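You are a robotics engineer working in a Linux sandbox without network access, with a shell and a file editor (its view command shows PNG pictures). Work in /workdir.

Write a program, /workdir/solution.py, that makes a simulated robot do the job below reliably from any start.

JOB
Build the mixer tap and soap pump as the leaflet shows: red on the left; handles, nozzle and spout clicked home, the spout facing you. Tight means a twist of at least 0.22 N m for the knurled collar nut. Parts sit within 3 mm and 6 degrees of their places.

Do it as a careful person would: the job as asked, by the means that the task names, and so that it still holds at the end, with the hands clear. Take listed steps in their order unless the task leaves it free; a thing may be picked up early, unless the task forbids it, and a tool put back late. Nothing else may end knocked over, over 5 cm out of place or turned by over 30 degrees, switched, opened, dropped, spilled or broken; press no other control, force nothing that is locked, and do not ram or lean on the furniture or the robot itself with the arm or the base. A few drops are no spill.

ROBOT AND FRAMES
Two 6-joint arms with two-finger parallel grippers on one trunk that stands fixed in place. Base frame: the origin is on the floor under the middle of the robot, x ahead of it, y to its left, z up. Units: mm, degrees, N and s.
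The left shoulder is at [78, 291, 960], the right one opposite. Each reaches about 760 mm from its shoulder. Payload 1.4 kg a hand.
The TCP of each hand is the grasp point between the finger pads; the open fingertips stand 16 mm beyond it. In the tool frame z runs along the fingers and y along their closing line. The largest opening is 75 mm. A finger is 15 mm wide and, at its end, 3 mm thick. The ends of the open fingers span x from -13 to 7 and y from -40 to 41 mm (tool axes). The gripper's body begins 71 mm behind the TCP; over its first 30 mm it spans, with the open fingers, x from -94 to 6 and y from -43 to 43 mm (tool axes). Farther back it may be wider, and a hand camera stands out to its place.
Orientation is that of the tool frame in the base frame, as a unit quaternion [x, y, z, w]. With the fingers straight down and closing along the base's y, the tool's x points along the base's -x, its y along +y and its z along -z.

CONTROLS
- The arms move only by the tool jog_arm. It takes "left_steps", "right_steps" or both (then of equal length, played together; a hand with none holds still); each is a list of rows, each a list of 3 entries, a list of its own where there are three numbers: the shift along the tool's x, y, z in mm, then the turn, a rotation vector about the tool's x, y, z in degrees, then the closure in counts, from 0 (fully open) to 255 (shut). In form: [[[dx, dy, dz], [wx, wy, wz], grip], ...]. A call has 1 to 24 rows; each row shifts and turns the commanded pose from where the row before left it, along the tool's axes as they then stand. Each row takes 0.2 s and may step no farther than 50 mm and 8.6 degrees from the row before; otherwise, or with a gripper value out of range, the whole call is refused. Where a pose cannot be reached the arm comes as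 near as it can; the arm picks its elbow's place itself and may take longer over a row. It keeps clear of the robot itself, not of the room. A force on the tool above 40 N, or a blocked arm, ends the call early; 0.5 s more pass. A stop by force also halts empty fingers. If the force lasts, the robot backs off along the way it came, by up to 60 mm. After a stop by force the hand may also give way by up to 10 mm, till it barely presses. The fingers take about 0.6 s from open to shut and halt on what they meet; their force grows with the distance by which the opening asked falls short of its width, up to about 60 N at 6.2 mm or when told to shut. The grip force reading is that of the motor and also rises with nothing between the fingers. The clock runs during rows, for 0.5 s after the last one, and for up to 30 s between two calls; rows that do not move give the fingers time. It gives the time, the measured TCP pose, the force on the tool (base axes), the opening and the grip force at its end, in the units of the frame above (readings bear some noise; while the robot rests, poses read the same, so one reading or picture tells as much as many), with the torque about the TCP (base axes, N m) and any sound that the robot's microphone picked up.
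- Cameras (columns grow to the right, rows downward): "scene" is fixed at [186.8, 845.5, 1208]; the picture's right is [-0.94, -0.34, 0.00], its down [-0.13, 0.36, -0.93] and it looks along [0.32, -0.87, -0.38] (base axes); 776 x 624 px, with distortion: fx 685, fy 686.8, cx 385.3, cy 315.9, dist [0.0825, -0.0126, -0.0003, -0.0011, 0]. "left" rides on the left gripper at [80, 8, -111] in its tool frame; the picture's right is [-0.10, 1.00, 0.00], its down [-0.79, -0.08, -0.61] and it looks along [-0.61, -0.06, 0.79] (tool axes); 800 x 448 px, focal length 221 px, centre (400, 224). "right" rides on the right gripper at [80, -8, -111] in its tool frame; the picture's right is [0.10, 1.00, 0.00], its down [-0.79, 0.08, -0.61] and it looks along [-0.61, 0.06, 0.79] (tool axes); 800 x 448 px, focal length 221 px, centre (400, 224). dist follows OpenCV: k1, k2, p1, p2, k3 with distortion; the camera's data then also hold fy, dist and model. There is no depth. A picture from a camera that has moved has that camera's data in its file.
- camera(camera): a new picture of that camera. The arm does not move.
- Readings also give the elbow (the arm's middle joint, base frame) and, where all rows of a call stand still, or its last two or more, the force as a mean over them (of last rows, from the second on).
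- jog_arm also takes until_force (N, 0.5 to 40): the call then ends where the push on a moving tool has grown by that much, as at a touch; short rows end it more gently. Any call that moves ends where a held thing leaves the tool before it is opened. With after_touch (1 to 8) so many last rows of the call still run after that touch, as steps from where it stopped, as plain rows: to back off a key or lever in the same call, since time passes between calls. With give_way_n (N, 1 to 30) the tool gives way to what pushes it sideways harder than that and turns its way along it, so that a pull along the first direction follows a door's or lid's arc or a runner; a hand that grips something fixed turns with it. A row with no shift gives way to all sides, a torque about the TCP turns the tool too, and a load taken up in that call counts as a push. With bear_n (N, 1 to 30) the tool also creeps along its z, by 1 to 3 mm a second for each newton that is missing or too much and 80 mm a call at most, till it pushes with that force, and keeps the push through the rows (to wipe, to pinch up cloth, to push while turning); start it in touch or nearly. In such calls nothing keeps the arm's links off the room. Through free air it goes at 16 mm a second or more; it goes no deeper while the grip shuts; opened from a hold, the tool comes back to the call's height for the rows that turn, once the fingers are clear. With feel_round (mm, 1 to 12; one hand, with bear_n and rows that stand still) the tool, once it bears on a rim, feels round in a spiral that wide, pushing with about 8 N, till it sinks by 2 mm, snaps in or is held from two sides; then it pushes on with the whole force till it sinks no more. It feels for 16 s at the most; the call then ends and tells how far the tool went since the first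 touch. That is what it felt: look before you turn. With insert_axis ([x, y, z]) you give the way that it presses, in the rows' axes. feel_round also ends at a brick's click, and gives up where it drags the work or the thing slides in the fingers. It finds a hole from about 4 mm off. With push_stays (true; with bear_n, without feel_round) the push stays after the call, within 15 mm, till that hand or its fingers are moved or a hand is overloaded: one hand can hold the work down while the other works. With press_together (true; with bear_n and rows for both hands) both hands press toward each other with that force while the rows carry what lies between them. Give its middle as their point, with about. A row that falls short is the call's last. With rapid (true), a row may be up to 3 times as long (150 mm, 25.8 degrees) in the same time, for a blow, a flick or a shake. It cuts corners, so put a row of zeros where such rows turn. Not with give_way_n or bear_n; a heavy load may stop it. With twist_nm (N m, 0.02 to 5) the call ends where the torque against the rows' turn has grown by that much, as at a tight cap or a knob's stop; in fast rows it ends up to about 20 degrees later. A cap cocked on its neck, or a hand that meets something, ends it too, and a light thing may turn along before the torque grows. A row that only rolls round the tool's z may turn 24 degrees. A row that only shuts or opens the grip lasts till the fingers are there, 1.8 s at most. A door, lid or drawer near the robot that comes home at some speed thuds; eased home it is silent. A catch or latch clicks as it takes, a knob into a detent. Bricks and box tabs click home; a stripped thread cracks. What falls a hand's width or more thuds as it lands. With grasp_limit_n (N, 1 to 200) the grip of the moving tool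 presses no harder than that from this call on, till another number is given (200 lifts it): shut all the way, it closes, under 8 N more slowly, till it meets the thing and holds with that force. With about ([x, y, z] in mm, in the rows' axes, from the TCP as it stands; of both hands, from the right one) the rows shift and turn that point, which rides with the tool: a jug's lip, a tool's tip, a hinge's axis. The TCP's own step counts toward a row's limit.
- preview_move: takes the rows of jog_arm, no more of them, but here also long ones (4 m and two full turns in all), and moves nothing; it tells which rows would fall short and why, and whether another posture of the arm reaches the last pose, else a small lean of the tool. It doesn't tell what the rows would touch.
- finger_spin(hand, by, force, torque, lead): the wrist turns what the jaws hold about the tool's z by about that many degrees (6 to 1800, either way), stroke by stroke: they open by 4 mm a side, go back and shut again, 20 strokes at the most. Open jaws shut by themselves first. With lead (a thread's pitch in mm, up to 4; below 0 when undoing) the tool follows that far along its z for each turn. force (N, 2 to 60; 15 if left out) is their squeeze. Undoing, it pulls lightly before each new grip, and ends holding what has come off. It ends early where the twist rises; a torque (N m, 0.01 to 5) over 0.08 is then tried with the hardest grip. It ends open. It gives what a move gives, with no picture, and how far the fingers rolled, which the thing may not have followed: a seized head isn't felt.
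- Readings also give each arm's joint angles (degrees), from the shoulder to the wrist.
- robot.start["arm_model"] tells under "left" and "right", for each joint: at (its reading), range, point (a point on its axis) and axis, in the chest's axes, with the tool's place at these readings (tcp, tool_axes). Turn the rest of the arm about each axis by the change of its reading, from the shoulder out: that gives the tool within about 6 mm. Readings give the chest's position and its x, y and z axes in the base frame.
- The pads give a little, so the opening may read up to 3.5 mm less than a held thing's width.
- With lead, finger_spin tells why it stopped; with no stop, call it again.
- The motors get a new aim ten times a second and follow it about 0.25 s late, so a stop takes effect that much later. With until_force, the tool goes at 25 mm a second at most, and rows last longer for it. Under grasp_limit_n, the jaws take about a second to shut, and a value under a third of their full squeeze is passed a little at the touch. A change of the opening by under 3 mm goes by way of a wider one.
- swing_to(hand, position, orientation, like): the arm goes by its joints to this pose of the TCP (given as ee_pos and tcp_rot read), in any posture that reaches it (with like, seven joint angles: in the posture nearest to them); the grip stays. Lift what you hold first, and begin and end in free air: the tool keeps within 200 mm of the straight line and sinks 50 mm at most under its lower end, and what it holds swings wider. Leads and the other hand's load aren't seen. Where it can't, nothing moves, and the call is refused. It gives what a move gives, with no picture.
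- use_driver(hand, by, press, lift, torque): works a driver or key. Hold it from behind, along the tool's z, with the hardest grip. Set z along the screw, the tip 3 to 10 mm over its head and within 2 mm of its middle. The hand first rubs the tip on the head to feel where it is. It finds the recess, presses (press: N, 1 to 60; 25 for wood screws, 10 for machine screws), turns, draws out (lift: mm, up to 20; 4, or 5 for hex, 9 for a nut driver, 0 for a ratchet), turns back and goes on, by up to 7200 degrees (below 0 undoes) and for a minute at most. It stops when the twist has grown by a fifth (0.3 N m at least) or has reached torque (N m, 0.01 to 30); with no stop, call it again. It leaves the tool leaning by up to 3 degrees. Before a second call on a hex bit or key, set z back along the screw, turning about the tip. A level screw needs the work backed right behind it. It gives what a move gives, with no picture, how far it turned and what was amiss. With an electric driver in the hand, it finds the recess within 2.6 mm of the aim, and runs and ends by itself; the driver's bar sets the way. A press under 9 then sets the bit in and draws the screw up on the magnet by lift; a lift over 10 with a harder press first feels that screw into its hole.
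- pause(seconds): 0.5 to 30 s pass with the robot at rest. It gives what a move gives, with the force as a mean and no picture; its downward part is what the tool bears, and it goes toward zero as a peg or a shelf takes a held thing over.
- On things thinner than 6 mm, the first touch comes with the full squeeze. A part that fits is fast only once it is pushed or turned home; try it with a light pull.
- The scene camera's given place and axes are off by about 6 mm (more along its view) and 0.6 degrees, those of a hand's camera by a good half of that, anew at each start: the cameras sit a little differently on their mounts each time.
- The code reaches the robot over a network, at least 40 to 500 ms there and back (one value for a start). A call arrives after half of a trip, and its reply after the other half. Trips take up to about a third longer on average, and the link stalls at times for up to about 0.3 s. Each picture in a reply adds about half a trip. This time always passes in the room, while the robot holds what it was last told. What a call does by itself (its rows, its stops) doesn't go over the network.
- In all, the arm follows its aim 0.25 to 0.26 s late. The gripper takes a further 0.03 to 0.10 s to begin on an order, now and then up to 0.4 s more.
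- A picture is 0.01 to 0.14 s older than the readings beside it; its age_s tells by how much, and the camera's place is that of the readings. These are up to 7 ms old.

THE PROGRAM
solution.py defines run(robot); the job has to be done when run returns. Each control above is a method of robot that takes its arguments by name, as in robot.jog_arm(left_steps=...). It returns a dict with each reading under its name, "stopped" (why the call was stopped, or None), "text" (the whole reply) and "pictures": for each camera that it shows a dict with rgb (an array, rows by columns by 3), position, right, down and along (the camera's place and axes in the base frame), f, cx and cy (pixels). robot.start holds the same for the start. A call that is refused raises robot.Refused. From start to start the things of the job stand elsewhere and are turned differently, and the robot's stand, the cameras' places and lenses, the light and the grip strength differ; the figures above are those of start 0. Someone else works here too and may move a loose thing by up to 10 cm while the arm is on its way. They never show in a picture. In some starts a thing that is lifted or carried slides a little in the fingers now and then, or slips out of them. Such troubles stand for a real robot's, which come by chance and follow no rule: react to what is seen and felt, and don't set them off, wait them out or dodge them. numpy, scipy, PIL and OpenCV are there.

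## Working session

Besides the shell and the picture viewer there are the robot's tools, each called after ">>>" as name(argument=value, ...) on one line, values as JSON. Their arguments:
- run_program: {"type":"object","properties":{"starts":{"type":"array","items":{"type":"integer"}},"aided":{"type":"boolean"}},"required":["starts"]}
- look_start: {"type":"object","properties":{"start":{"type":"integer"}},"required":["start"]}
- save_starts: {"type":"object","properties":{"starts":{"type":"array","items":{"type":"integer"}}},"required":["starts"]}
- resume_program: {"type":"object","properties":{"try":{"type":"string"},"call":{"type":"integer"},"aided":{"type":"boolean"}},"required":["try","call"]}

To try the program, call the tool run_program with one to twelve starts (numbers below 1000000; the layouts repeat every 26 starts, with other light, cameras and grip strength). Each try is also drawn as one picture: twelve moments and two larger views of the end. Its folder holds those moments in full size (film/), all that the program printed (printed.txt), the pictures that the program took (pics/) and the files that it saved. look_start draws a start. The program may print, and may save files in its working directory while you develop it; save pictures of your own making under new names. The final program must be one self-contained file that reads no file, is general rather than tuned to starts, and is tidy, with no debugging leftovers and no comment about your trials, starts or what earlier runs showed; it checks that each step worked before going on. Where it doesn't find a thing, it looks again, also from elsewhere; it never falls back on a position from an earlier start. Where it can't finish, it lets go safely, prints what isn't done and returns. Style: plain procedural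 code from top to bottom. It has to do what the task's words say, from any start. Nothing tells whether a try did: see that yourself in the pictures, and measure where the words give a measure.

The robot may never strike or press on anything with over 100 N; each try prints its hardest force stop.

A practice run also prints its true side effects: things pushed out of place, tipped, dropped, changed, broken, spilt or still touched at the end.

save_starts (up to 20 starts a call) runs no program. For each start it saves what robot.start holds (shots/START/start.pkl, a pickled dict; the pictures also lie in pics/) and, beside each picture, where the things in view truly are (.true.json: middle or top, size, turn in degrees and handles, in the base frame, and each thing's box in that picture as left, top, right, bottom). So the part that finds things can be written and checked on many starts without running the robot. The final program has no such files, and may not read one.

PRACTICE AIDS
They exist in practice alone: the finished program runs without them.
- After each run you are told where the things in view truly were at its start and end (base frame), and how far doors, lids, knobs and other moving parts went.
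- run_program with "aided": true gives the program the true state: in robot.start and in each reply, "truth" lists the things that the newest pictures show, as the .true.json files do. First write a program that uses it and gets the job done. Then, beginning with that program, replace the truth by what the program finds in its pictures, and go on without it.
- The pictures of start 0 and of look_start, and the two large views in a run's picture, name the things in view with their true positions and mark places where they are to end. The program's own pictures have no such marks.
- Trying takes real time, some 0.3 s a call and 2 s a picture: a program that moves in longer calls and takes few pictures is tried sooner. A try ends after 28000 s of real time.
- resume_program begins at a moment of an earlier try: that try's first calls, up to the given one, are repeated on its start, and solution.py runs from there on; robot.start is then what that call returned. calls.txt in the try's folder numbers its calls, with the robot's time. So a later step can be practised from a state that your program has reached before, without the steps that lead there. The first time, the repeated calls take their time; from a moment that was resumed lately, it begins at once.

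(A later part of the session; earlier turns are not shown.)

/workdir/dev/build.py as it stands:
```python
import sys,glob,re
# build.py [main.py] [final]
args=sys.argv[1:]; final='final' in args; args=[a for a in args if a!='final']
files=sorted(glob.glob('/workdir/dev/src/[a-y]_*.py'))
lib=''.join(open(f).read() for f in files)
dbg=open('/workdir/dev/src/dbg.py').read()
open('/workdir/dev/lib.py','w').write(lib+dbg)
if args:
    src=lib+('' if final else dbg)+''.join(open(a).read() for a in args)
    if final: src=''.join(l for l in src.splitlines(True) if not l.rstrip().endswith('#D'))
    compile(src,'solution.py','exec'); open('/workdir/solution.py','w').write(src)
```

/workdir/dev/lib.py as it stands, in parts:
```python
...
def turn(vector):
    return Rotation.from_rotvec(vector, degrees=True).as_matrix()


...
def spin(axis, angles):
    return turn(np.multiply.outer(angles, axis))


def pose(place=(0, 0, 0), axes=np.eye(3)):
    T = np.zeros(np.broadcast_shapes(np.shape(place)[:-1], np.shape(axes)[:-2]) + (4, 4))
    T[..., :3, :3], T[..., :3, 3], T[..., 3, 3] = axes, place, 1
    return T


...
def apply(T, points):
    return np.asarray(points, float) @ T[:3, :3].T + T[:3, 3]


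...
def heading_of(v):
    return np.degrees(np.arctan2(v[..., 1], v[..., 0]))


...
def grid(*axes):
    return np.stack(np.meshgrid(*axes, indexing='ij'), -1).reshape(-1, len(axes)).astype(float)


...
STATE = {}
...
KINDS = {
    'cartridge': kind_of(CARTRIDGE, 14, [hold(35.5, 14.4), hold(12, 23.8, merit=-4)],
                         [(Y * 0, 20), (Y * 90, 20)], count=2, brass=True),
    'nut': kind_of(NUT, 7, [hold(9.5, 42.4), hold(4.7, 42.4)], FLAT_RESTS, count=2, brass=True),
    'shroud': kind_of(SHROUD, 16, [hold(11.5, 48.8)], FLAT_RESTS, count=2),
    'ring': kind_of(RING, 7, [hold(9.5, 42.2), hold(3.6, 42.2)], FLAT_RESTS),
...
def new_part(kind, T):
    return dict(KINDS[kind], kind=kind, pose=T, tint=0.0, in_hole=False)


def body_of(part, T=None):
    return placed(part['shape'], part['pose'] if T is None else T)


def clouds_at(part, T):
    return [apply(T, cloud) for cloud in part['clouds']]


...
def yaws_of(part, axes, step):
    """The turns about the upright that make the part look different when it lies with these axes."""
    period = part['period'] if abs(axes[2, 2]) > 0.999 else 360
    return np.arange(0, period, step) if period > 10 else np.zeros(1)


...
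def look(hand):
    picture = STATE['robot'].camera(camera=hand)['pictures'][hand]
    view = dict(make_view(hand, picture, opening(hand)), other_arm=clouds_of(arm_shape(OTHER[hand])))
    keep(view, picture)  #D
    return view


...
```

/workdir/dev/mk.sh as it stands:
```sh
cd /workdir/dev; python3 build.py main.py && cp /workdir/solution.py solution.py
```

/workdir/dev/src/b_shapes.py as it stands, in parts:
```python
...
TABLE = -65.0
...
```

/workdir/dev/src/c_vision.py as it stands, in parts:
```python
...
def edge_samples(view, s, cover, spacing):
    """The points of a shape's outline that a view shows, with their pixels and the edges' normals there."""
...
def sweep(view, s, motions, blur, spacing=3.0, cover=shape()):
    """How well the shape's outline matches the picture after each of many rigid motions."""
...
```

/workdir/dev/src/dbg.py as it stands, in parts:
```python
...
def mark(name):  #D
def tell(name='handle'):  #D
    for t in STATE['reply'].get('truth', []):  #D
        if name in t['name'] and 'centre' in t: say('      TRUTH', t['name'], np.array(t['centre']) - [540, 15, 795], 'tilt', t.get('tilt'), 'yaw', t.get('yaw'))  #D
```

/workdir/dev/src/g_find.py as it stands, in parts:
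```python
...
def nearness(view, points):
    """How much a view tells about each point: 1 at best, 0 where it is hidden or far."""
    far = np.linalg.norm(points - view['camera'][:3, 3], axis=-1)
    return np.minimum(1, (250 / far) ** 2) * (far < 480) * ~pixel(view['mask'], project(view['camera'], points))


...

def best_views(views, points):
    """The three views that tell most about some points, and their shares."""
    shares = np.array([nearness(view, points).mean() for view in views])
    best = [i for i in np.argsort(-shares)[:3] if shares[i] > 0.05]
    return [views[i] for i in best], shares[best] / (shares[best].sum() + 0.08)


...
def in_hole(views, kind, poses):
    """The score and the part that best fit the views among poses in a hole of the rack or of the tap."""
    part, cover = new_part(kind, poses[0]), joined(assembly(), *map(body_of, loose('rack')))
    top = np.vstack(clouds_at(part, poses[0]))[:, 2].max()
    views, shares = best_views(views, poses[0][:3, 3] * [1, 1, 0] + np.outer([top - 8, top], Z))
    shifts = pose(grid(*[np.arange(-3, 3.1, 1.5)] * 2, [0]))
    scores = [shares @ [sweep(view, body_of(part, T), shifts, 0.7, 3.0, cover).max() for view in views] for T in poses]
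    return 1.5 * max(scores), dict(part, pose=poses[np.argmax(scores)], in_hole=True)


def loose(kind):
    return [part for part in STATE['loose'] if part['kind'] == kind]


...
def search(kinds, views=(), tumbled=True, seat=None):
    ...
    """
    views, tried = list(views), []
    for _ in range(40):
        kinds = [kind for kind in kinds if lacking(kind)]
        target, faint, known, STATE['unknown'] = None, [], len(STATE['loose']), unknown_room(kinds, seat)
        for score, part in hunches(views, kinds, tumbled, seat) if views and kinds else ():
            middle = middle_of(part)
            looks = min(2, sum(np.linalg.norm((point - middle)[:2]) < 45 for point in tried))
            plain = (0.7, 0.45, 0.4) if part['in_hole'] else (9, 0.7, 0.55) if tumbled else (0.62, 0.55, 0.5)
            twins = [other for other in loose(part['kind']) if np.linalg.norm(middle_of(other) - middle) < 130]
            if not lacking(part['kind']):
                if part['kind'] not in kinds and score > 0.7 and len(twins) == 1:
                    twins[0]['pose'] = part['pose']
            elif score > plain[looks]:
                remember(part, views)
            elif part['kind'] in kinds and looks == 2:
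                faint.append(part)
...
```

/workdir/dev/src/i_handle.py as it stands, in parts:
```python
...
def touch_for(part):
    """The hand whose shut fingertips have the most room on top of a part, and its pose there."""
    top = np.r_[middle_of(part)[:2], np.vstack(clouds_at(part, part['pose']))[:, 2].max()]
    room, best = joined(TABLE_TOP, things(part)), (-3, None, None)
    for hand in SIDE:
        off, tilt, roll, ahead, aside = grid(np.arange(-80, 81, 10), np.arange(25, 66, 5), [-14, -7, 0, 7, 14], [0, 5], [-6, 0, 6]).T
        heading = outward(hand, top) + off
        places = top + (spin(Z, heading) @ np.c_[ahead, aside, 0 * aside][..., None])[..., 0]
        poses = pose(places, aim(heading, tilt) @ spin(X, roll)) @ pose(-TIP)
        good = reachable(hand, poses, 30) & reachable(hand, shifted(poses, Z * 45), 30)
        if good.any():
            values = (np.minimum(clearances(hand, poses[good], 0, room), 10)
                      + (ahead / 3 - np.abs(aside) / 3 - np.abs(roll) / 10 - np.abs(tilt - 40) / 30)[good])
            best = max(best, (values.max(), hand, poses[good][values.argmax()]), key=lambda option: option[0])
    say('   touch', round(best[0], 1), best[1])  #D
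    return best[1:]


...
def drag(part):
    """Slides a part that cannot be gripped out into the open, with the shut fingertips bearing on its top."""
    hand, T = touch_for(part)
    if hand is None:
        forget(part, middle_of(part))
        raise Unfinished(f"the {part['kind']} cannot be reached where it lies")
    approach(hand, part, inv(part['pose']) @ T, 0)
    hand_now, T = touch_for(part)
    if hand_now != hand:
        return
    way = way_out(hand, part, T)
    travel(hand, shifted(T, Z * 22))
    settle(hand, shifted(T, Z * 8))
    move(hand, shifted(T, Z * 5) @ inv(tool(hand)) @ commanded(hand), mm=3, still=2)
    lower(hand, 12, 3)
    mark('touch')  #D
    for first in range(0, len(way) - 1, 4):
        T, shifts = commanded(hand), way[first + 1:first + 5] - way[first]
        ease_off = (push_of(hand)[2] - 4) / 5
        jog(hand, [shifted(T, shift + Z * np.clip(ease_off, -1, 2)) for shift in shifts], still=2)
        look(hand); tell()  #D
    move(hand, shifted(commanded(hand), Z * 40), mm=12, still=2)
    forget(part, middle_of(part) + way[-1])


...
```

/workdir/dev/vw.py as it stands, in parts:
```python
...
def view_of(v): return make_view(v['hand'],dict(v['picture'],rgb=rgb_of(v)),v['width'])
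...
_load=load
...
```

View /workdir/pics/a.png

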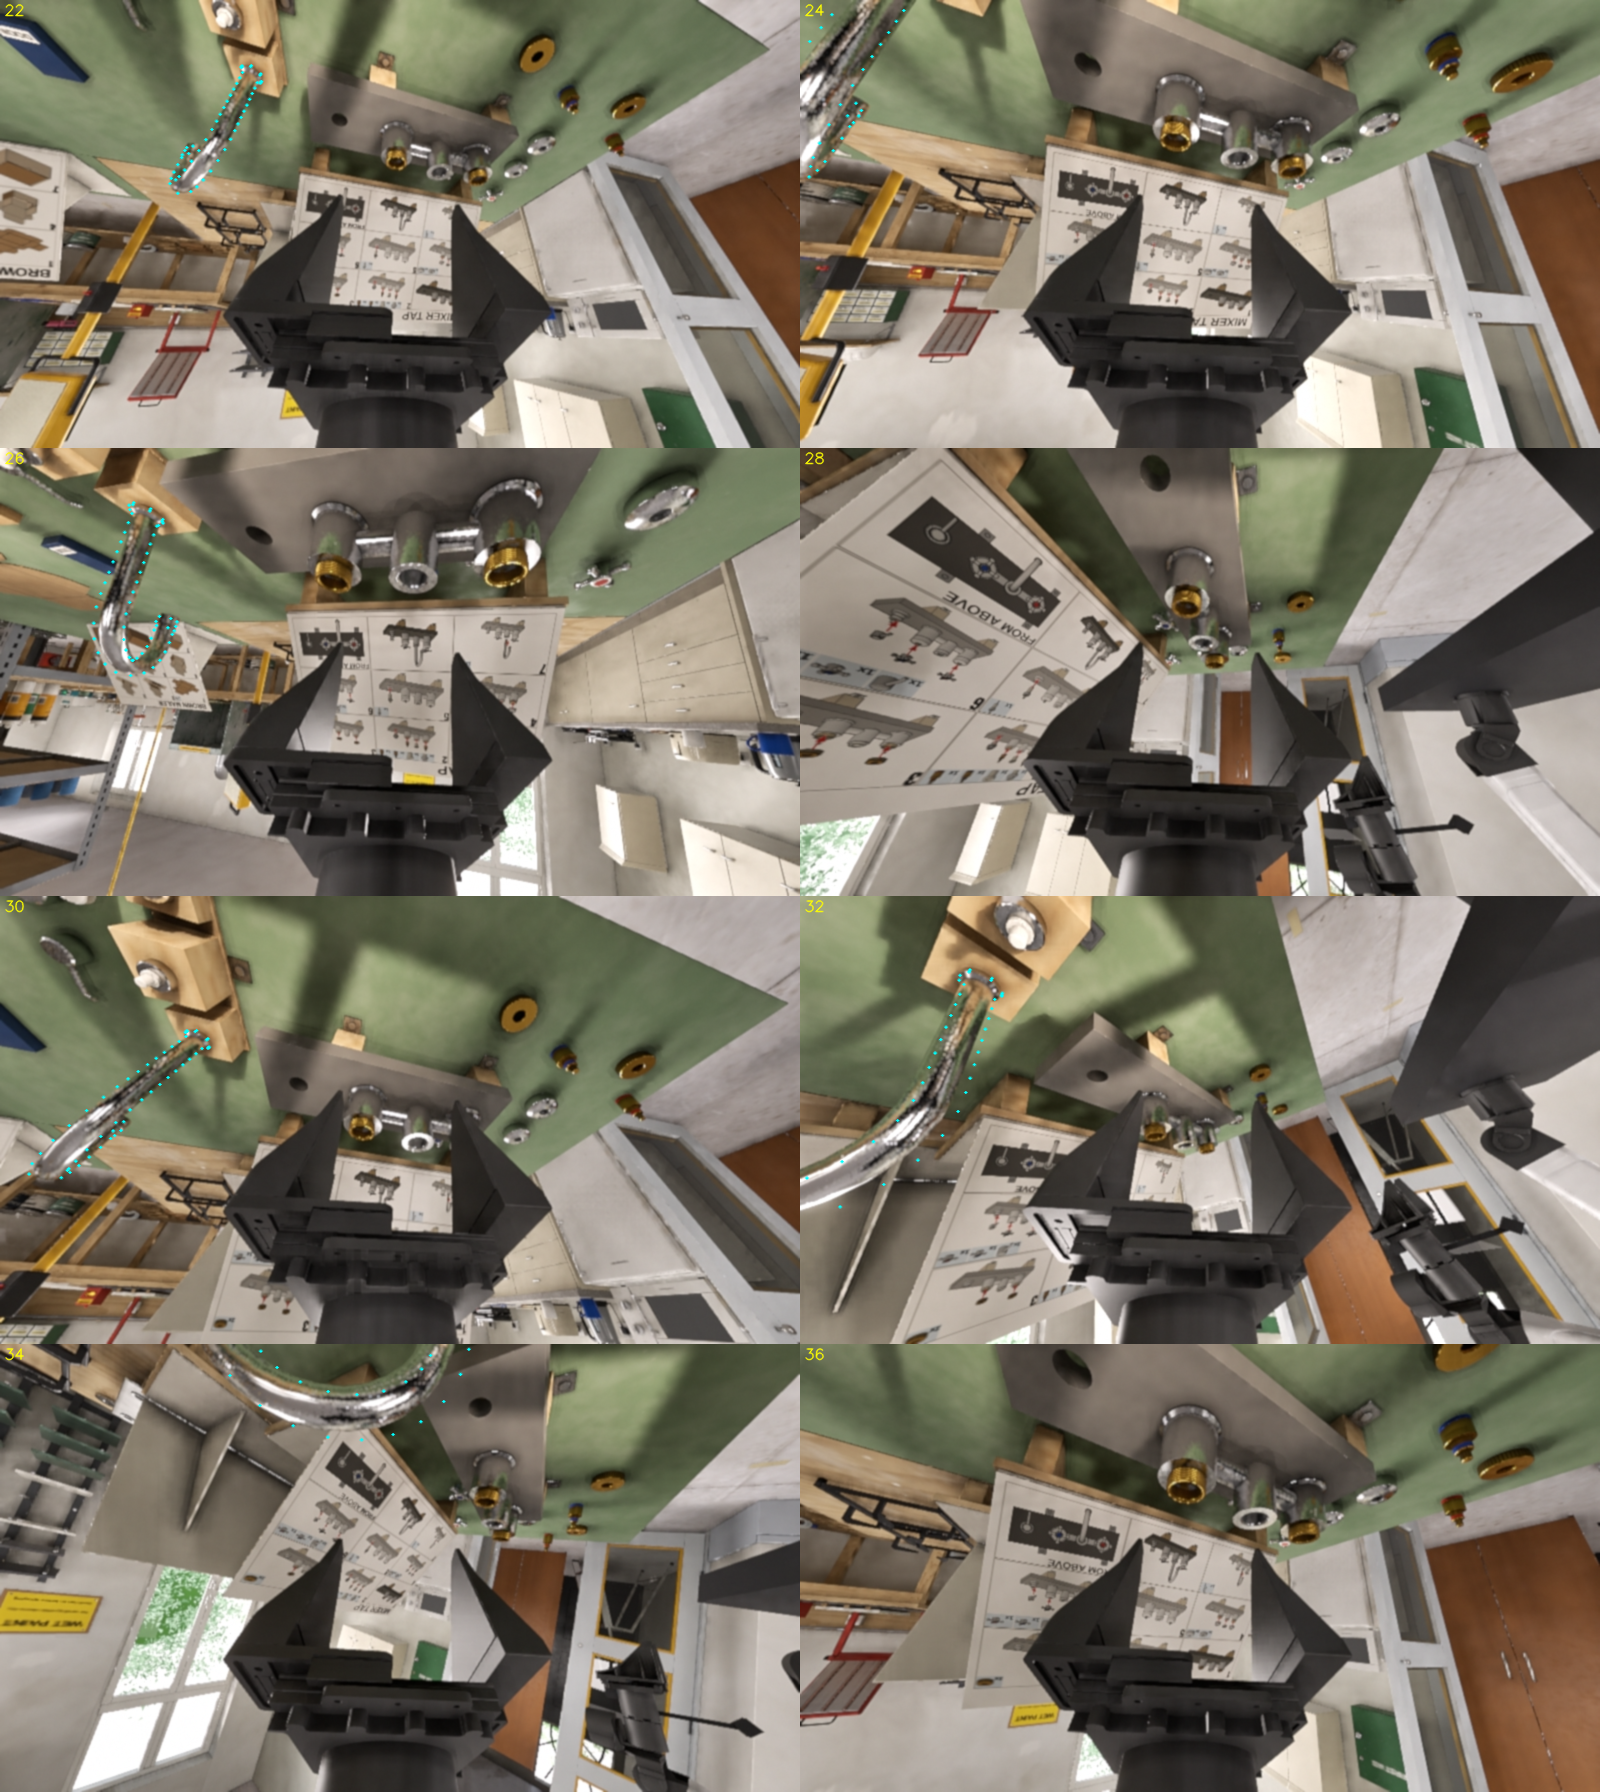

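```bash
cd /workdir/dev; export OMP_NUM_THREADS=1 OPENBLAS_NUM_THREADS=1; python3 - <<'E'
def sub(path, old, new):
    s=open(path).read(); assert s.count(old)==1,(path,old,s.count(old)); open(path,'w').write(s.replace(old,new))
f='src/g_find.py'
sub(f,'''    top = np.vstack(clouds_at(part, poses[0]))[:, 2].max()
    views, shares = best_views(views, poses[0][:3, 3] * [1, 1, 0] + np.outer([top - 8, top], Z))
    shifts = pose(grid(*[np.arange(-3, 3.1, 1.5)] * 2, [0]))
    scores = [shares @ [sweep(view, body_of(part, T), shifts, 0.7, 3.0, cover).max() for view in views] for T in poses]
    return 1.5 * max(scores), dict(part, pose=poses[np.argmax(scores)], in_hole=True)
''','''    top = np.vstack(clouds_at(part, poses[0]))[:, 2].max()
    views, shares = best_views(views, poses[0][:3, 3] * [1, 1, 0] + np.outer([(top + poses[0][2, 3]) / 2, top], Z), 5)
    shifts, options = pose(grid(*[np.arange(-3, 3.1, 1.5)] * 2, [0])), []
    for T in poses:
        shown = shares * [len(edge_samples(view, body_of(part, T), cover, 3.0)[0]) for view in views]
        scores = np.array([sweep(view, body_of(part, T), shifts, 0.7, 3.0, cover).max() for view in views])
        options.append((shown @ (scores - 0.15), 1.5 * shown @ scores / (shown.sum() + 2), T))
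    _, score, T = max(options, key=lambda option: option[0])
    return score, dict(part, pose=T, in_hole=True)
''')
sub(f,'''def best_views(views, points):
    """The three views that tell most about some points, and their shares."""''','''def best_views(views, points, count=3):
    """The views that tell most about some points, and their shares."""''')
sub(f,"np.argsort(-shares)[:3]","np.argsort(-shares)[:count]")
sub(f,"plain = (0.7, 0.45, 0.4) if","plain = (0.6, 0.5, 0.45) if")
sub('src/i_handle.py',"[-14, -7, 0, 7, 14], [0, 5], [-6, 0, 6]).T","[-14, -7, 0, 7, 14], [-2], [-6, -3, 0, 3, 6]).T")
sub('src/i_handle.py',"(ahead / 3 - np.abs(aside) / 3 - np.abs(roll) / 10 - np.abs(tilt - 40) / 30)","(- np.abs(aside) / 1.5 - np.abs(roll) / 10 - np.abs(tilt - 35) / 20)")
sub('src/i_handle.py',"    mark('touch')  #D\n","    mark('touch'); look(hand); tell()  #D\n")
E
python3 build.py; cat > q11.py <<'E'
from vw import *
import vw,sys,time
for run in ('024_start0','024_start21','021_start11','023_start7'):
    S=vw._load(run); STATE['built']=[]
    V=[view_of(v) for v in S['views'] if v['tag']=='cal' and v['camera'][2,3]<500]
    for R in (pose((-101,-290,TABLE)),pose((-120,-200,TABLE),turn(Z*30)),pose((-60,-380,TABLE))):
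        STATE['loose']=[new_part('rack',R)]; out=[]; t=time.time()
        for k in ('flange','pump','spout'):
            sc,p=in_hole(V,k,R@pose(KINDS[k]['berth'],spin(Z,yaws_of(KINDS[k],np.eye(3),4)))); out.append('%s %.2f %.0f'%(k,sc,heading_of(p['pose'][:3,0])))
        print(run,R[:2,3],out,round(time.time()-t,1))
    if run=='023_start7':
        STATE['loose']=[new_part('rack',pose((-101,-290,TABLE)))]
        for v in S['views']:
            if 'pump' in v['tag'] or 'noz' in v['tag']:
                w=view_of(v)
                print(v['call'],v['tag'],['%.2f (%.2f)'%(in_hole([w],k,STATE['loose'][0]['pose']@pose(KINDS[k]['berth'],spin(Z,[0])))[0],nearness(w,apply(STATE['loose'][0]['pose'],KINDS[k]['berth'])+Z*44)) for k in ('flange','pump')])
E
python3 q11.py
```

```text
024_start0 [-101. -290.] ['flange 0.77 0', 'pump 0.75 0', 'spout 0.69 -40'] 3.2
024_start0 [-120. -200.] ['flange 0.34 30', 'pump 0.06 30', 'spout 0.18 158'] 3.3
024_start0 [ -60. -380.] ['flange 0.00 0', 'pump 0.06 0', 'spout 0.35 -24'] 1.5
024_start21 [-101. -290.] ['flange 0.77 0', 'pump 0.77 0', 'spout 0.66 -44'] 2.9
024_start21 [-120. -200.] ['flange 0.18 30', 'pump 0.03 30', 'spout 0.18 162'] 3.1
024_start21 [ -60. -380.] ['flange 0.00 0', 'pump 0.04 0', 'spout 0.31 -24'] 1.2
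021_start11 [-101. -290.] ['flange 0.87 0', 'pump 0.71 0', 'spout 0.68 -40'] 3.1
021_start11 [-120. -200.] ['flange 0.29 30', 'pump 0.05 30', 'spout 0.16 162'] 3.0
021_start11 [ -60. -380.] ['flange 0.23 0', 'pump 0.08 0', 'spout 0.34 -24'] 1.4
023_start7 [-101. -290.] ['flange 0.90 0', 'pump 0.77 0', 'spout 0.62 -44'] 4.1
023_start7 [-120. -200.] ['flange 0.24 30', 'pump 0.04 30', 'spout 0.16 162'] 3.9
023_start7 [ -60. -380.] ['flange 0.00 0', 'pump 0.04 0', 'spout 0.34 -24'] 1.5
85 pump ['0.00 (0.00)', '0.91 (1.00)']
88 pump ['0.19 (1.00)', '0.73 (1.00)']
97 pump ['0.00 (0.00)', '0.00 (0.00)']
98 pump ['0.00 (0.00)', '0.00 (0.00)']
100 pump ['0.00 (0.00)', '0.00 (0.00)']
102 pump ['0.00 (0.00)', '0.00 (0.00)']
104 pump ['0.00 (0.00)', '0.00 (0.00)']
106 pump ['0.00 (0.00)', '0.00 (0.00)']
119 pump ['0.00 (0.00)', '0.00 (0.00)']
122 nozzle ['0.00 (0.00)', '0.00 (0.00)']
125 nozzle ['0.00 (0.00)', '0.00 (0.00)']
142 nozzle ['0.00 (0.00)', '0.00 (0.00)']
145 nozzle ['0.00 (0.00)', '0.00 (0.00)']
154 nozzle ['0.00 (0.00)', '0.07 (0.96)']
155 nozzle ['0.00 (0.00)', '0.00 (0.00)']
157 nozzle ['0.00 (0.00)', '0.06 (1.00)']
159 nozzle ['0.00 (0.00)', '0.05 (1.00)']
161 nozzle ['0.00 (0.00)', '0.06 (1.00)']
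173 nozzle ['0.00 (0.00)', '0.03 (1.00)']
174 nozzle ['0.00 (0.00)', '0.00 (0.00)']
```

```bash
cd /workdir/dev; ls; wc -l src/*.py main.py; export OMP_NUM_THREADS=1; sh mk.sh; wc -l /workdir/solution.py
```

```text
base0.py
build.py
c1.py
dims.py
dims2.py
dims3.py
e1.py
ef.py
f1.py
f2.py
f3.py
fing.pkl
geo.py
k1.py
kin.py
l1.py
lay.py
lg.sh
lib.py
m1.txt
main.py
main_024.py
mk.sh
mock.py
mont.py
n1.py
n2.py
n3.py
n4.py
n5.py
n6.py
o1.txt
o2.txt
old_handle.py
p1.py
p2.py
p3.py
p4.py
par.pkl
q1.py
q10.py
q11.py
q2.py
q3.py
q4.py
q5.py
q6.py
q7.py
q8.py
q9.py
r1.py
rep.sh
s1.py
s2.py
sim0.py
solution.py
src
src_021
src_023
src_024
t1.py
t2.py
t3.py
t4.py
t5.py
t6.py
t7.py
t8.py
t9.py
v1.py
v2.py
v3.py
v4.py
v5.py
vw.py
x1.py
x2.py
x3.py
x4.py
x5.py
x6.py
x7.py
x8.py
x9.py
xl.py
xlib.py
zoom.py
  154 src/a_geometry.py
  197 src/b_shapes.py
   97 src/b_tparts.py
  146 src/c_vision.py
   80 src/d_motion.py
   23 src/dbg.py
  135 src/e_calibrate.py
  158 src/f_plan.py
  308 src/g_find.py
  142 src/h_grips.py
  378 src/i_handle.py
  143 main.py
 1961 total
1961 /workdir/solution.py
```

```bash
cd /workdir/dev; cat main.py; cat src/i_handle.py
```

```text
# ---------------------------------------------------------------- the job

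def step_of(name, y, seat, mouth, yaw=0, clicks=False):
    """A step of the leaflet: the part, its seat, and the height at which it first meets the tap."""
    return dict(name=name, kind=name.split()[-1], seat=pose((0, y, seat), turn(Z * yaw)), mouth=mouth, clicks=clicks,
                colour={'red': 1, 'blue': -1}.get(name.split()[0], 0))


STEPS = [step_of('soap pump flange', -170, -22.6, 0), step_of('spout bush', 0, 36.2, 62.2),
         step_of('red cartridge', 75, 36, 61.4), step_of('blue cartridge', -75, 36, 61.4),
         step_of('left collar nut', 75, 57, 87), step_of('right collar nut', -75, 57, 87),
         step_of('trim ring', 0, 62.2, 71.2), step_of('left shroud', 75, 50, 87), step_of('right shroud', -75, 50, 87),
         step_of('soap pump', -170, -30.6, 21.4), step_of('soap nozzle', -170, 37.5, 48.4, 180, True),
         step_of('red handle', 75, 76, 87, 0, True), step_of('blue handle', -75, 76, 87, 0, True),
         step_of('spout', 0, 33.5, 75.3, 180, True)]
NUT_DOWN = 52


def preferred(step):
    """Of the loose parts of the step's kind, the one of its colour, or else the one on its side."""
    return max(loose(step['kind']), key=lambda part: step['colour'] * part['tint'] if step['colour']
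               else step['seat'][1, 3] * part['pose'][1, 3])


def choose(step, brought):
    """The part for a step, searched for if need be: also in its seat, if it has been brought there."""
    rises = np.arange(0, step['mouth'] - step['seat'][2, 3] + 2, 2.0)
    yaws = yaws_of(KINDS[step['kind']], np.eye(3), 15)
    sixes = grid([0], [0], yaws, [0], [0], rises)
    seat = step['seat'] @ nudge(sixes) if brought else None
    views = search([step['kind']], seat=seat)
    if lacking(step['kind']):
        STATE['loose'] = [part for part in STATE['loose'] if part['in_hole'] or part['kind'] == 'rack']
        search([step['kind']], search(list(KINDS), views, tumbled=False)[len(views):], seat=seat)
    if lacking(step['kind']):
        raise Unfinished(f"a {step['kind']} was not found")
    parts = loose(step['kind'])
    if step['colour'] and len(parts) > 1 and abs(parts[0]['tint'] - parts[1]['tint']) < 0.1:
        for part in parts:
            view = look_at(middle_of(part))
            if view:
                locate(view, part, 11)
    return preferred(step)


def fit(step):
    """Brings a part to its seat, by way of the table if need be, and starts over after a mishap. Gives it."""
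    mishaps, brought = [], False
    for _ in range(16):
        try:
            part = choose(step, brought)
            next_move = plan(part, step['seat'], step['mouth'] - step['seat'][2, 3] + 25, 3 * len(mishaps))
            if next_move is None:
                say('DRAG', step['name'], part['pose'][:3, 3])  #D
                drag(part)
                continue
            hand, grip, place, final = next_move
            say('PLAN', step['name'], hand, final, part['pose'][:3, 3], '->', place[:3, 3], 'hold', grip[0], 'tilt', TILTS[grip[1]], 'headings', [round(heading_of((T @ grips_of(part)[0][grip])[:3, 1]) - 90) for T in (part['pose'], place)], 'lean %.0f' % np.degrees(np.arccos(np.clip(place[2, 2], -1, 1))))  #D
            part.update(hold=part['holds'][grip[0]], grip=grip)
            approach(hand, part, grips_of(part)[0][grip], wide(part['hold']))
            if step['colour'] and preferred(step) is not part:
                continue
            in_place = part['in_hole'] and not final and np.linalg.norm((place - part['pose'])[:2, 3]) < 20
            grasp(hand, part)
            if in_place:
                swivel(hand, part, place)
                continue
            lift_out(hand, part)
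            if not final:
                set_down(hand, part, place)
                continue
            brought = True
            insert(hand, part, place, step)
            if seen_at(hand, part, step['seat'])[1] < 0.12:
                STATE['hint'] = step['seat'][:3, 3]
                raise Unfinished(f"the {step['name']} is not in its seat")
            return dict(part, pose=step['seat'])
        except Unfinished as mishap:
            say('MISHAP', mishap, STATE.get('calls'))  #D
            mishaps.append(mishap)
            if len(mishaps) > 7 or 'not found' in str(mishap):
                raise
            empty_hands()
    raise Unfinished(f"the {step['name']} could not be brought to its seat")


def empty_hands():
    """Frees both hands, also where a part slips or the way is barred while it is being put down."""
    for hand in SIDE:
        for _ in range(3):
            try:
                let_go(hand)
            except Unfinished:
                continue
        if STATE[hand]['load']:
            release(hand)


def get_bearings():
    """Learns the errors of both arms and finds the rack and the parts."""
    views = []
    for hand in SIDE:
        move(hand, home(hand))
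    STATE['tag'] = 'cal'  #D
    for hand in SIDE:
        views.append(calibrate(hand))
        note_cast(views[-1])
    STATE['tag'] = 'survey'  #D
    views = search(['rack'], views[0][1:] + views[1][1:], tumbled=False)
    if lacking('rack'):
        raise Unfinished('the rack was not found')
    search(list(KINDS), views, tumbled=False)


def run(robot):
    set_up(robot)
    to_do = list(STEPS)
    try:
        get_bearings()
        mark('bearings')  #D
        while to_do:
            say('STEP', to_do[0]['name']); STATE['tag'] = to_do[0]['name']  #D
            part = fit(to_do[0])
            if part['kind'] == 'nut':
                part['pose'] = pose(np.r_[part['pose'][:2, 3], NUT_DOWN])
                tighten(part['pose'][:3, 3])
            STATE['built'].append(part)
            mark(to_do[0]['name'].replace(' ', '_'))  #D
            to_do.pop(0)
        print('The mixer tap and the soap pump are built.')
    except Exception as problem:
        import traceback; say('FAILED', problem, '' if isinstance(problem, Unfinished) else traceback.format_exc())  #D
        print(f'Stopped: {problem}. Not done:', ', '.join(step['name'] for step in to_do))
        empty_hands()
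    finally:  #D
        dump()  #D
    for hand in SIDE:
        try:
            go_home(hand)
        except Unfinished:
            move(hand, shifted(commanded(hand), Z * 60))


# ---------------------------------------------------------------- picking and putting down

def crossing(sights, expected):
    """The point nearest to some lines of sight, each given by two points, and to the expected one, above all in height."""
    normal = np.diag([0.01, 0.01, 0.17])
    right = normal @ expected
    for weight, (eye, point) in zip(range(1, 9), sights):
        across = weight * (np.eye(3) - np.outer(unit(point - eye), unit(point - eye)))
        normal, right = normal + across, right + across @ point
    return np.linalg.solve(normal, right)


def overlook(hand, T, width):
    """A pose over a grip from which the hand's camera looks steeply down on the part."""
    room, mount, ahead, options = obstacles(hand), STATE[hand]['mount'], unit(np.cross(T[:3, 1], Z)), []
    points = apply(T, PAD) + grid([-14, 14], [-14, 14], [-20, 0])
    for up, by, lean in grid([125, 100, 75, 50], np.arange(-60, 51, 10), [0, 10, 20, 30]):
        over = shifted(T, Z * up + ahead * by) @ pose(axes=turn(Y * lean * np.sign(-T[2, 0])))
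        sight = unit(points.mean(0) - (over @ mount)[:3, 3])
        inside = np.min(MIDDLE - np.abs(project(over @ mount, points) - MIDDLE))
        options.append((np.degrees(np.arcsin(-sight[2])) - up / 5 - lean / 2 + 2 * min(inside - 30, 0), over))
    for _, over in sorted(options, key=lambda option: -option[0]):
        if reachable(hand, over) and clearance(hand, [over], width, room) > 12:
            return over
    return shifted(T, Z * 45)


def approach(hand, part, grip, width):
    """Brings the fingers just over a pose in the part's frame, finding the part anew on the way."""
    go_home(OTHER[hand])
    travel(hand, overlook(hand, part['pose'] @ grip, width), width, grip=closure(width), still=2)
    sights, point = [], apply(grip, PAD)
    expected = apply(part['pose'], point)
    for span in (4 if part['in_hole'] else 11, 4):
        if sights:
            travel(hand, shifted(part['pose'] @ grip, Z * 50))
            settle(hand, shifted(part['pose'] @ grip, Z * 28))
        view = look(hand)
        T = locate(view, part, span)
        sights.append((view['camera'][:3, 3], apply(T, point)))
        part['pose'] = shifted(T, crossing(sights, expected) - apply(T, point))


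def holding(hand, part):
    return abs(opening(hand) + 1.5 - part['hold']['width']) < 3


def grasp(hand, part):
    """Goes down on the part and shuts the fingers on it, a little higher if they met a wider section."""
    grip, width = grips_of(part)[0][part['grip']], part['hold']['width']
    for up in (0, 4):
        goal = shifted(part['pose'] @ grip, Z * up)
        for least in (0, 2):
            if np.linalg.norm(gap(goal, tool(hand))[3:]) > least:
                move(hand, goal @ inv(tool(hand)) @ commanded(hand), mm=12, still=2)
            if np.linalg.norm(push_of(hand)) > 6:
                break
        for force in (7, 25, 200):
            jog(hand, [], grip=255, still=2, grasp_limit_n=force)
        if holding(hand, part):
            part['held'] = inv(tool(hand)) @ shifted(part['pose'], Z * up)
            part['held'][1, 3] -= apply(part['held'], apply(grip, PAD))[1]
            forget(part, middle_of(part))
            STATE[hand]['load'] = part
            return
        wider = opening(hand) > width
        jog(hand, [], grip=closure(wide(part['hold'])), still=3)
        if not wider:
            break
    move(hand, shifted(commanded(hand), Z * 40), mm=12)
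    forget(part, middle_of(part))
    raise Unfinished(f"the fingers missed the {part['kind']}")


def lift_out(hand, part):
    """Lifts the gripped part free, first moving it sideways if something overhangs it."""
    T, room, load, width = tool(hand), things(), load_points(hand), opening(hand)

    def spare(shift, heights):
        return clearance(hand, [shifted(T, shift + Z * up) for up in heights], width, room, load)

    shift, heights = np.zeros(3), np.arange(5, 96, 10)
    if not part['in_hole'] and spare(shift, heights) < 4:
        shifts = grid(*[np.arange(-24, 25, 4)] * 2, [0])
        shift = max(shifts, key=lambda s: min(spare(s, heights), 6) + min(spare(s / 2, [5]), 0) - np.linalg.norm(s) / 20)
        move(hand, shifted(commanded(hand), Z * 4), shifted(commanded(hand), shift + Z * 4), mm=5, still=1)
    up = next((up for up in range(part['lift'], 110, 8) if spare(shift, [up]) > 9), 110)
    for _ in range(3):
        rest = T[2, 3] + up - tool(hand)[2, 3]
        if rest > 5 and holding(hand, part) and move(hand, shifted(commanded(hand), Z * rest), mm=12)['stopped']:
            break
    check_held(hand, part)


def check_held(hand, part):
    if not holding(hand, part):
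        raise Unfinished(f"the {part['kind']} slipped out of the fingers")


def carry(hand, part, T):
    travel(hand, T @ inv(part['held']))
    check_held(hand, part)


def push_of(hand):
    return np.array(STATE['reply'].get(hand + '_mean force', STATE['reply'][hand + '_force']))


def lower(hand, depth, limit, step=6):
    """Lowers the tool step by step by a depth, or until it pushes too hard or a click sounds. Gives what is left."""
    floor, sounds = tool(hand)[2, 3] - depth, len(STATE['sounds'])
    for count in range(18):
        left = tool(hand)[2, 3] - floor
        if left < 0.8 or len(STATE['sounds']) > sounds:
            break
        touching = count < 2 or push_of(hand)[2] > 3
        move(hand, shifted(commanded(hand), -Z * min(min(step, 3.5) if touching else step, left + 0.3)), mm=2, still=2)
        if push_of(hand)[2] > limit or STATE['reply']['stopped']:
            break
    return tool(hand)[2, 3] - floor


def release(hand, rise=30):
    """Takes the push off, opens the fingers and rises."""
    if push_of(hand)[2] > 3:
        move(hand, shifted(commanded(hand), Z * push_of(hand)[2] / 3), still=1)
    STATE[hand]['load'] = None
    jog(hand, [], grip=closure(opening(hand) + 14), still=3)
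    move(hand, shifted(commanded(hand), Z * rise), mm=12, still=2)


def set_down(hand, part, place):
    """Puts the part on the table. It has to be found again unless it was stood upright."""
    carry(hand, part, shifted(place, Z * 25))
    move(hand, shifted(place, Z * 5) @ inv(part['held']), mm=10, still=2)
    check_held(hand, part)
    lower(hand, 14, 3)
    T = tool(hand) @ part['held']
    part.update(pose=pose(np.r_[T[:2, 3], TABLE], turn(Z * heading_of(T[:3, 0]))), in_hole=False)
    release(hand, 30 if place[2, 2] > 0.999 else 50)
    STATE['hint'] = apply(T, part['middle'])
    if place[2, 2] > 0.999:
        STATE['loose'].append(part)


def arc(T, point, start, end):
    return [swung(T, point, angle) for angle in np.linspace(start, end, int(abs(end - start) / 8.2) + 2)[1:]]


def swivel(hand, part, place):
    """Turns the gripped part in its hole."""
    T, axis, by = commanded(hand), apply(tool(hand), PAD), gap(part['pose'], place)[2]
    before = tool(hand)
    jog(hand, [shifted(T, Z * 4)] + arc(shifted(T, Z * 4), axis, 0, by) + [swung(T, axis, by)], still=2)
    check_held(hand, part)
    by = heading_of(tool(hand)[:3, 1]) - heading_of(before[:3, 1])
    part['pose'] = swung(part['pose'], part['pose'][:3, 3], by)
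    release(hand)
    STATE['loose'].append(part)


TIP = np.array([7, 0, 16])


def touch_for(part):
    """The hand whose shut fingertips have the most room on top of a part, and its pose there."""
    top = np.r_[middle_of(part)[:2], np.vstack(clouds_at(part, part['pose']))[:, 2].max()]
    room, best = joined(TABLE_TOP, things(part)), (-3, None, None)
    for hand in SIDE:
        off, tilt, roll, ahead, aside = grid(np.arange(-80, 81, 10), np.arange(25, 66, 5), [-14, -7, 0, 7, 14], [-2], [-6, -3, 0, 3, 6]).T
        heading = outward(hand, top) + off
        places = top + (spin(Z, heading) @ np.c_[ahead, aside, 0 * aside][..., None])[..., 0]
        poses = pose(places, aim(heading, tilt) @ spin(X, roll)) @ pose(-TIP)
        good = reachable(hand, poses, 30) & reachable(hand, shifted(poses, Z * 45), 30)
        if good.any():
            values = (np.minimum(clearances(hand, poses[good], 0, room), 10)
                      + (- np.abs(aside) / 1.5 - np.abs(roll) / 10 - np.abs(tilt - 35) / 20)[good])
            best = max(best, (values.max(), hand, poses[good][values.argmax()]), key=lambda option: option[0])
    say('   touch', round(best[0], 1), best[1])  #D
    return best[1:]


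def way_out(hand, part, T):
    """The shifts along which a hand at T can slide a part over the table to where there is more room round it."""
    room, steps = things(part), np.arange(-150, 151, 6)
    shifts, middle = grid(steps, steps, [0]), middle_of(part)
    poses, points = pose(shifts) @ T, thinned(np.vstack(clouds_at(part, part['pose'])))
    spare = clearances(hand, poses, 0, room, apply(inv(T), points), rough=True)
    good = (spare > min(2, spare[len(spare) // 2] - 1)) & reachable(hand, poses, 28) & (middle[0] + shifts[:, 0] > -200)
    labels = ndimage.label(good.reshape(51, 51, 1), np.ones((3, 3, 3)))[0]
    worth = (np.minimum(distances(middle + shifts + Z * 30, room), 75) - np.linalg.norm(shifts, axis=1) / 10
             - np.linalg.norm((middle + shifts - home(hand)[:3, 3])[:, :2], axis=1) / 5)
    last = np.unravel_index(np.argmax(np.where(labels.ravel() == labels[25, 25, 0], worth, -np.inf)), labels.shape)
    costs = np.where(good, np.square(np.maximum(12 - spare, 0) / 4), np.inf)
    way = cheapest_way(costs.reshape(labels.shape), (25, 25, 0), last)
    say('   way out', None if way is None else spare.reshape(labels.shape)[way].round())  #D
    return np.zeros((1, 3)) if way is None else shifts.reshape(51, 51, 1, 3)[way]


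def drag(part):
    """Slides a part that cannot be gripped out into the open, with the shut fingertips bearing on its top."""
    hand, T = touch_for(part)
    if hand is None:
        forget(part, middle_of(part))
        raise Unfinished(f"the {part['kind']} cannot be reached where it lies")
    approach(hand, part, inv(part['pose']) @ T, 0)
    hand_now, T = touch_for(part)
    if hand_now != hand:
        return
    way = way_out(hand, part, T)
    travel(hand, shifted(T, Z * 22))
    settle(hand, shifted(T, Z * 8))
    move(hand, shifted(T, Z * 5) @ inv(tool(hand)) @ commanded(hand), mm=3, still=2)
    lower(hand, 12, 3)
    mark('touch'); look(hand); tell()  #D
    for first in range(0, len(way) - 1, 4):
        T, shifts = commanded(hand), way[first + 1:first + 5] - way[first]
        ease_off = (push_of(hand)[2] - 4) / 5
        jog(hand, [shifted(T, shift + Z * np.clip(ease_off, -1, 2)) for shift in shifts], still=2)
        look(hand); tell()  #D
    move(hand, shifted(commanded(hand), Z * 40), mm=12, still=2)
    forget(part, middle_of(part) + way[-1])


def let_go(hand):
    """After a mishap, empties a hand: what it still holds is put on the table."""
    part = STATE[hand]['load']
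    if part is None:
        return
    jog(hand, [], still=3)
    STATE['hint'] = tool(hand)[:3, 3]
    if holding(hand, part):
        go_home(OTHER[hand])
        lift_out(hand, dict(part, lift=10, in_hole=True))
        starts = {h: np.full(grips_of(part)[1].shape, -np.inf) for h in SIDE}
        starts[hand][part['grip']] = 0
        step = relay(dict(part, in_hole=False), starts)
        if step:
            return set_down(hand, part, step[2])
    release(hand)


# ---------------------------------------------------------------- fitting a part

def views_of_seat(hand, cover):
    """Pictures by a hand and by the one that watches it, with the cameras' poses corrected by the tap."""
    own, side, T = look(hand), look(OTHER[hand]), tool(hand)
    near = np.sign(apply(inv(T), side['camera'][:3, 3])[1])
    clouds = [apply(T, cloud) for cloud in [BODY] + finger_clouds(near, opening(hand))]
    side = masked(side, side['mask'] | silhouette(side['camera'], *clouds))
    for view in (own, side):
        sight_tap(view, cover)
    return [masked(own, silhouette(STATE[hand]['mount'], BODY)), side]


def measure_held(hand, part, trust):
    """Finds how the part sits in the fingers from both hands' pictures, trusting small changes so far. Gives its pose."""
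    views, cover = views_of_seat(hand, body_of(part, tool(hand) @ part['held'])), assembly()
    T = views[0]['camera'] @ inv(STATE[hand]['mount'])
    guess, frame = T @ part['held'], pose(apply(T, PAD), turn(Z * (heading_of(T[:3, 1]) - 90)))
    span, start, turning = np.arange(-7, 7.1), guess, part['period'] > 10
    slides = grid([0], span * min(2, 70 / part['hold']['height']), [0], span, [0], span)
    for sixes in [slides] + [grid([0], [0], np.arange(-24, 25, 1.5), [0], [0], [0])] * (part['period'] == 360):
        motions = motions_in(frame, sixes)
        scores = sum(sweep(view, body_of(part, start), motions, 1, 1.5, cover) for view in views)
        start = motions[np.argmax(scores - 0.003 * np.linalg.norm(sixes, axis=1))] @ start
    found = refine(views, part['shape'], start, frame, [1, 6, 6 if turning else 0.01, 5, 1, 5], (3, 2.5, 2, 2),
                   cover, 1.0, expected=guess)[0]
    change = gap(guess, found)
    say('   held', gap(frame, found @ inv(guess) @ frame), np.round([match(view, body_of(part, found), cover) for view in views], 2), 'at', found[:3, 3], found[:2, 2] * 57.3)  #D
    STATE.setdefault('fits', []).append(dict(kind=part['kind'], pose=found, views=[(v['call'], v['camera']) for v in views]))  #D
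    found = guess @ nudge(change * (trust if np.abs(change).max() < 2.5 else 1))
    part['held'] = inv(T) @ found
    return found


def line_up(hand, part, goal):
    """Steers the held part to a goal by what both cameras see. Gives its pose."""
    settle(hand, shifted(goal, Z * 7) @ inv(part['held']))
    for count in range(8):
        check_held(hand, part)
        now = measure_held(hand, part, 1 / min(count + 1, 3))
        miss = gap(goal, now)
        say('   miss', miss)  #D
        if np.abs(miss).max() > 30:
            raise Unfinished(f"the {part['kind']} sits askew in the fingers")
        slack = 1 + count / 8
        if np.all(np.abs([np.hypot(*miss[3:5]) / 0.42, np.hypot(*miss[:2]), miss[5] / 3]) < slack) and count:
            if part['period'] == 10 or abs(miss[2]) < 1.5 * slack:
                break
        if count < 7:
            settle(hand, now @ nudge((1 if count < 2 else 0.7) * gap(now, goal)) @ inv(now) @ commanded(hand))
    return now


def insert(hand, part, place, step):
    """Lines the held part up over its seat and puts it in, clicking it home if it clicks."""
    goal = pose(np.r_[place[:2, 3], step['mouth'] + 4], place[:3, :3])
    carry(hand, part, shifted(goal, Z * 17))
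    watch(OTHER[hand], goal[:3, 3] + Z * 10, np.array([cloud.mean(0) for cloud in clouds_at(part, goal)]))
    for offset in (Z * 0, Z * 0, X * 0.8, -X * 0.8, Y * 0.8, -Y * 0.8):
        now = line_up(hand, part, shifted(goal, offset))
        top, STATE['sounds'] = commanded(hand), []
        left = lower(hand, now[2, 3] - place[2, 3], 8)
        if step['clicks'] and left < 7.5 and not STATE['sounds']:
            left = lower(hand, left + 4, 20, 2.5) - 4
        say('   BASE', round(place[2, 3] + left, 1), STATE['sounds'])  #D
        check_held(hand, part)
        if STATE['sounds'][-1:] == ['snap'] if step['clicks'] else left < 4:
            return release(hand)
        move(hand, top, mm=6, still=1)
    raise Unfinished(f"the {part['kind']} did not go in")


def seen_at(hand, part, T):
    """How far above a pose in the tap both cameras see the part, and how clearly."""
    views, rises = views_of_seat(hand, body_of(part, T)), np.arange(-2, 13)
    scores = [np.mean([match(view, body_of(part, shifted(T, Z * rise)), assembly()) for view in views]) for rise in rises]
    say('   seen', part['kind'], rises[np.argmax(scores)], np.round(scores, 2))  #D
    return rises[np.argmax(scores)], max(scores)


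def twist(hand, axis):
    """The torque on the tool about the upright through a point."""
    return STATE['reply'][hand + '_moment'][2] + np.cross(tool(hand)[:3, 3] - axis, push_of(hand))[2] / 1000


def stroke_for(seat):
    """The hand, its pose on a nut at the start of the longest stroke that it can make, and that stroke's angle."""
    room, options = things(), []
    for hand in SIDE:
        for tilt in (30, 38, 45):
            poses = pose(seat + Z * 10.3, aim(outward(hand, seat) + np.arange(60, -61, -5), tilt)) @ pose(-PAD)
            good = reachable(hand, poses, 34) & reachable(hand, shifted(poses, Z * 50)) & (clearances(hand, poses, 55, room) > 3)
            runs = ndimage.label(good)[0]
            run = np.flatnonzero(runs == 1 + np.bincount(runs, minlength=2)[1:].argmax())
            if len(run) > 8:
                options.append((5 * len(run) - tilt + SIDE[hand] * seat[1] / 10, hand, poses[run[0]], 5 * len(run) - 5))
    if not options:
        raise Unfinished('no hand can turn the nut')
    return max(options, key=lambda option: option[0])[1:]


def tighten(seat):
    """Screws a nut that sits on its thread down to its seat, stroke by stroke, and pulls it tight."""
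    hand, start, stroke = stroke_for(seat)
    say('   stroke', hand, round(heading_of(start[:3, 1]) - 90), stroke, start[2, 2].round(2))  #D

    def regrip(T, angle, force):
        now = wrap(heading_of(commanded(hand)[:3, 1]) - heading_of(T[:3, 1]))
        jog(hand, [commanded(hand)] + arc(T, seat, now, angle), grip=closure(55))
        for limit in sorted({25, force}):
            jog(hand, [], grip=255, still=2, grasp_limit_n=limit)
        if abs(opening(hand) - 41) > 3:
            raise Unfinished('the nut is not on its thread')

    go_home(OTHER[hand])
    over = swung(shifted(start, Z * 6), seat, -5)
    travel(hand, shifted(over, Z * 45), 58, grip=closure(58), still=1)
    move(hand, over, mm=12, still=1)
    for so_far in range(0, 2900, stroke):
        T = shifted(start, Z * max(0, 6 - so_far / 240))
        regrip(T, 0, 25)
        if jog(hand, arc(T, seat, 0, -stroke), twist_nm=0.12)['stopped'] or so_far > 1600:
            regrip(T, min(0, 30 - stroke / 2), 200)
            peak = 0
            for _ in range(min(stroke, 60) // 3):
                jog(hand, [swung(commanded(hand), seat, -3)], still=1)
                peak = max(peak, twist(hand, seat))
                if peak > 0.5:
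                    break
            say('   TWIST', so_far, round(peak, 2))  #D
            if peak > 0.4:
                jog(hand, [swung(commanded(hand), seat, 2)], still=1)
                return release(hand, 45)
    raise Unfinished('the nut did not get tight')
```

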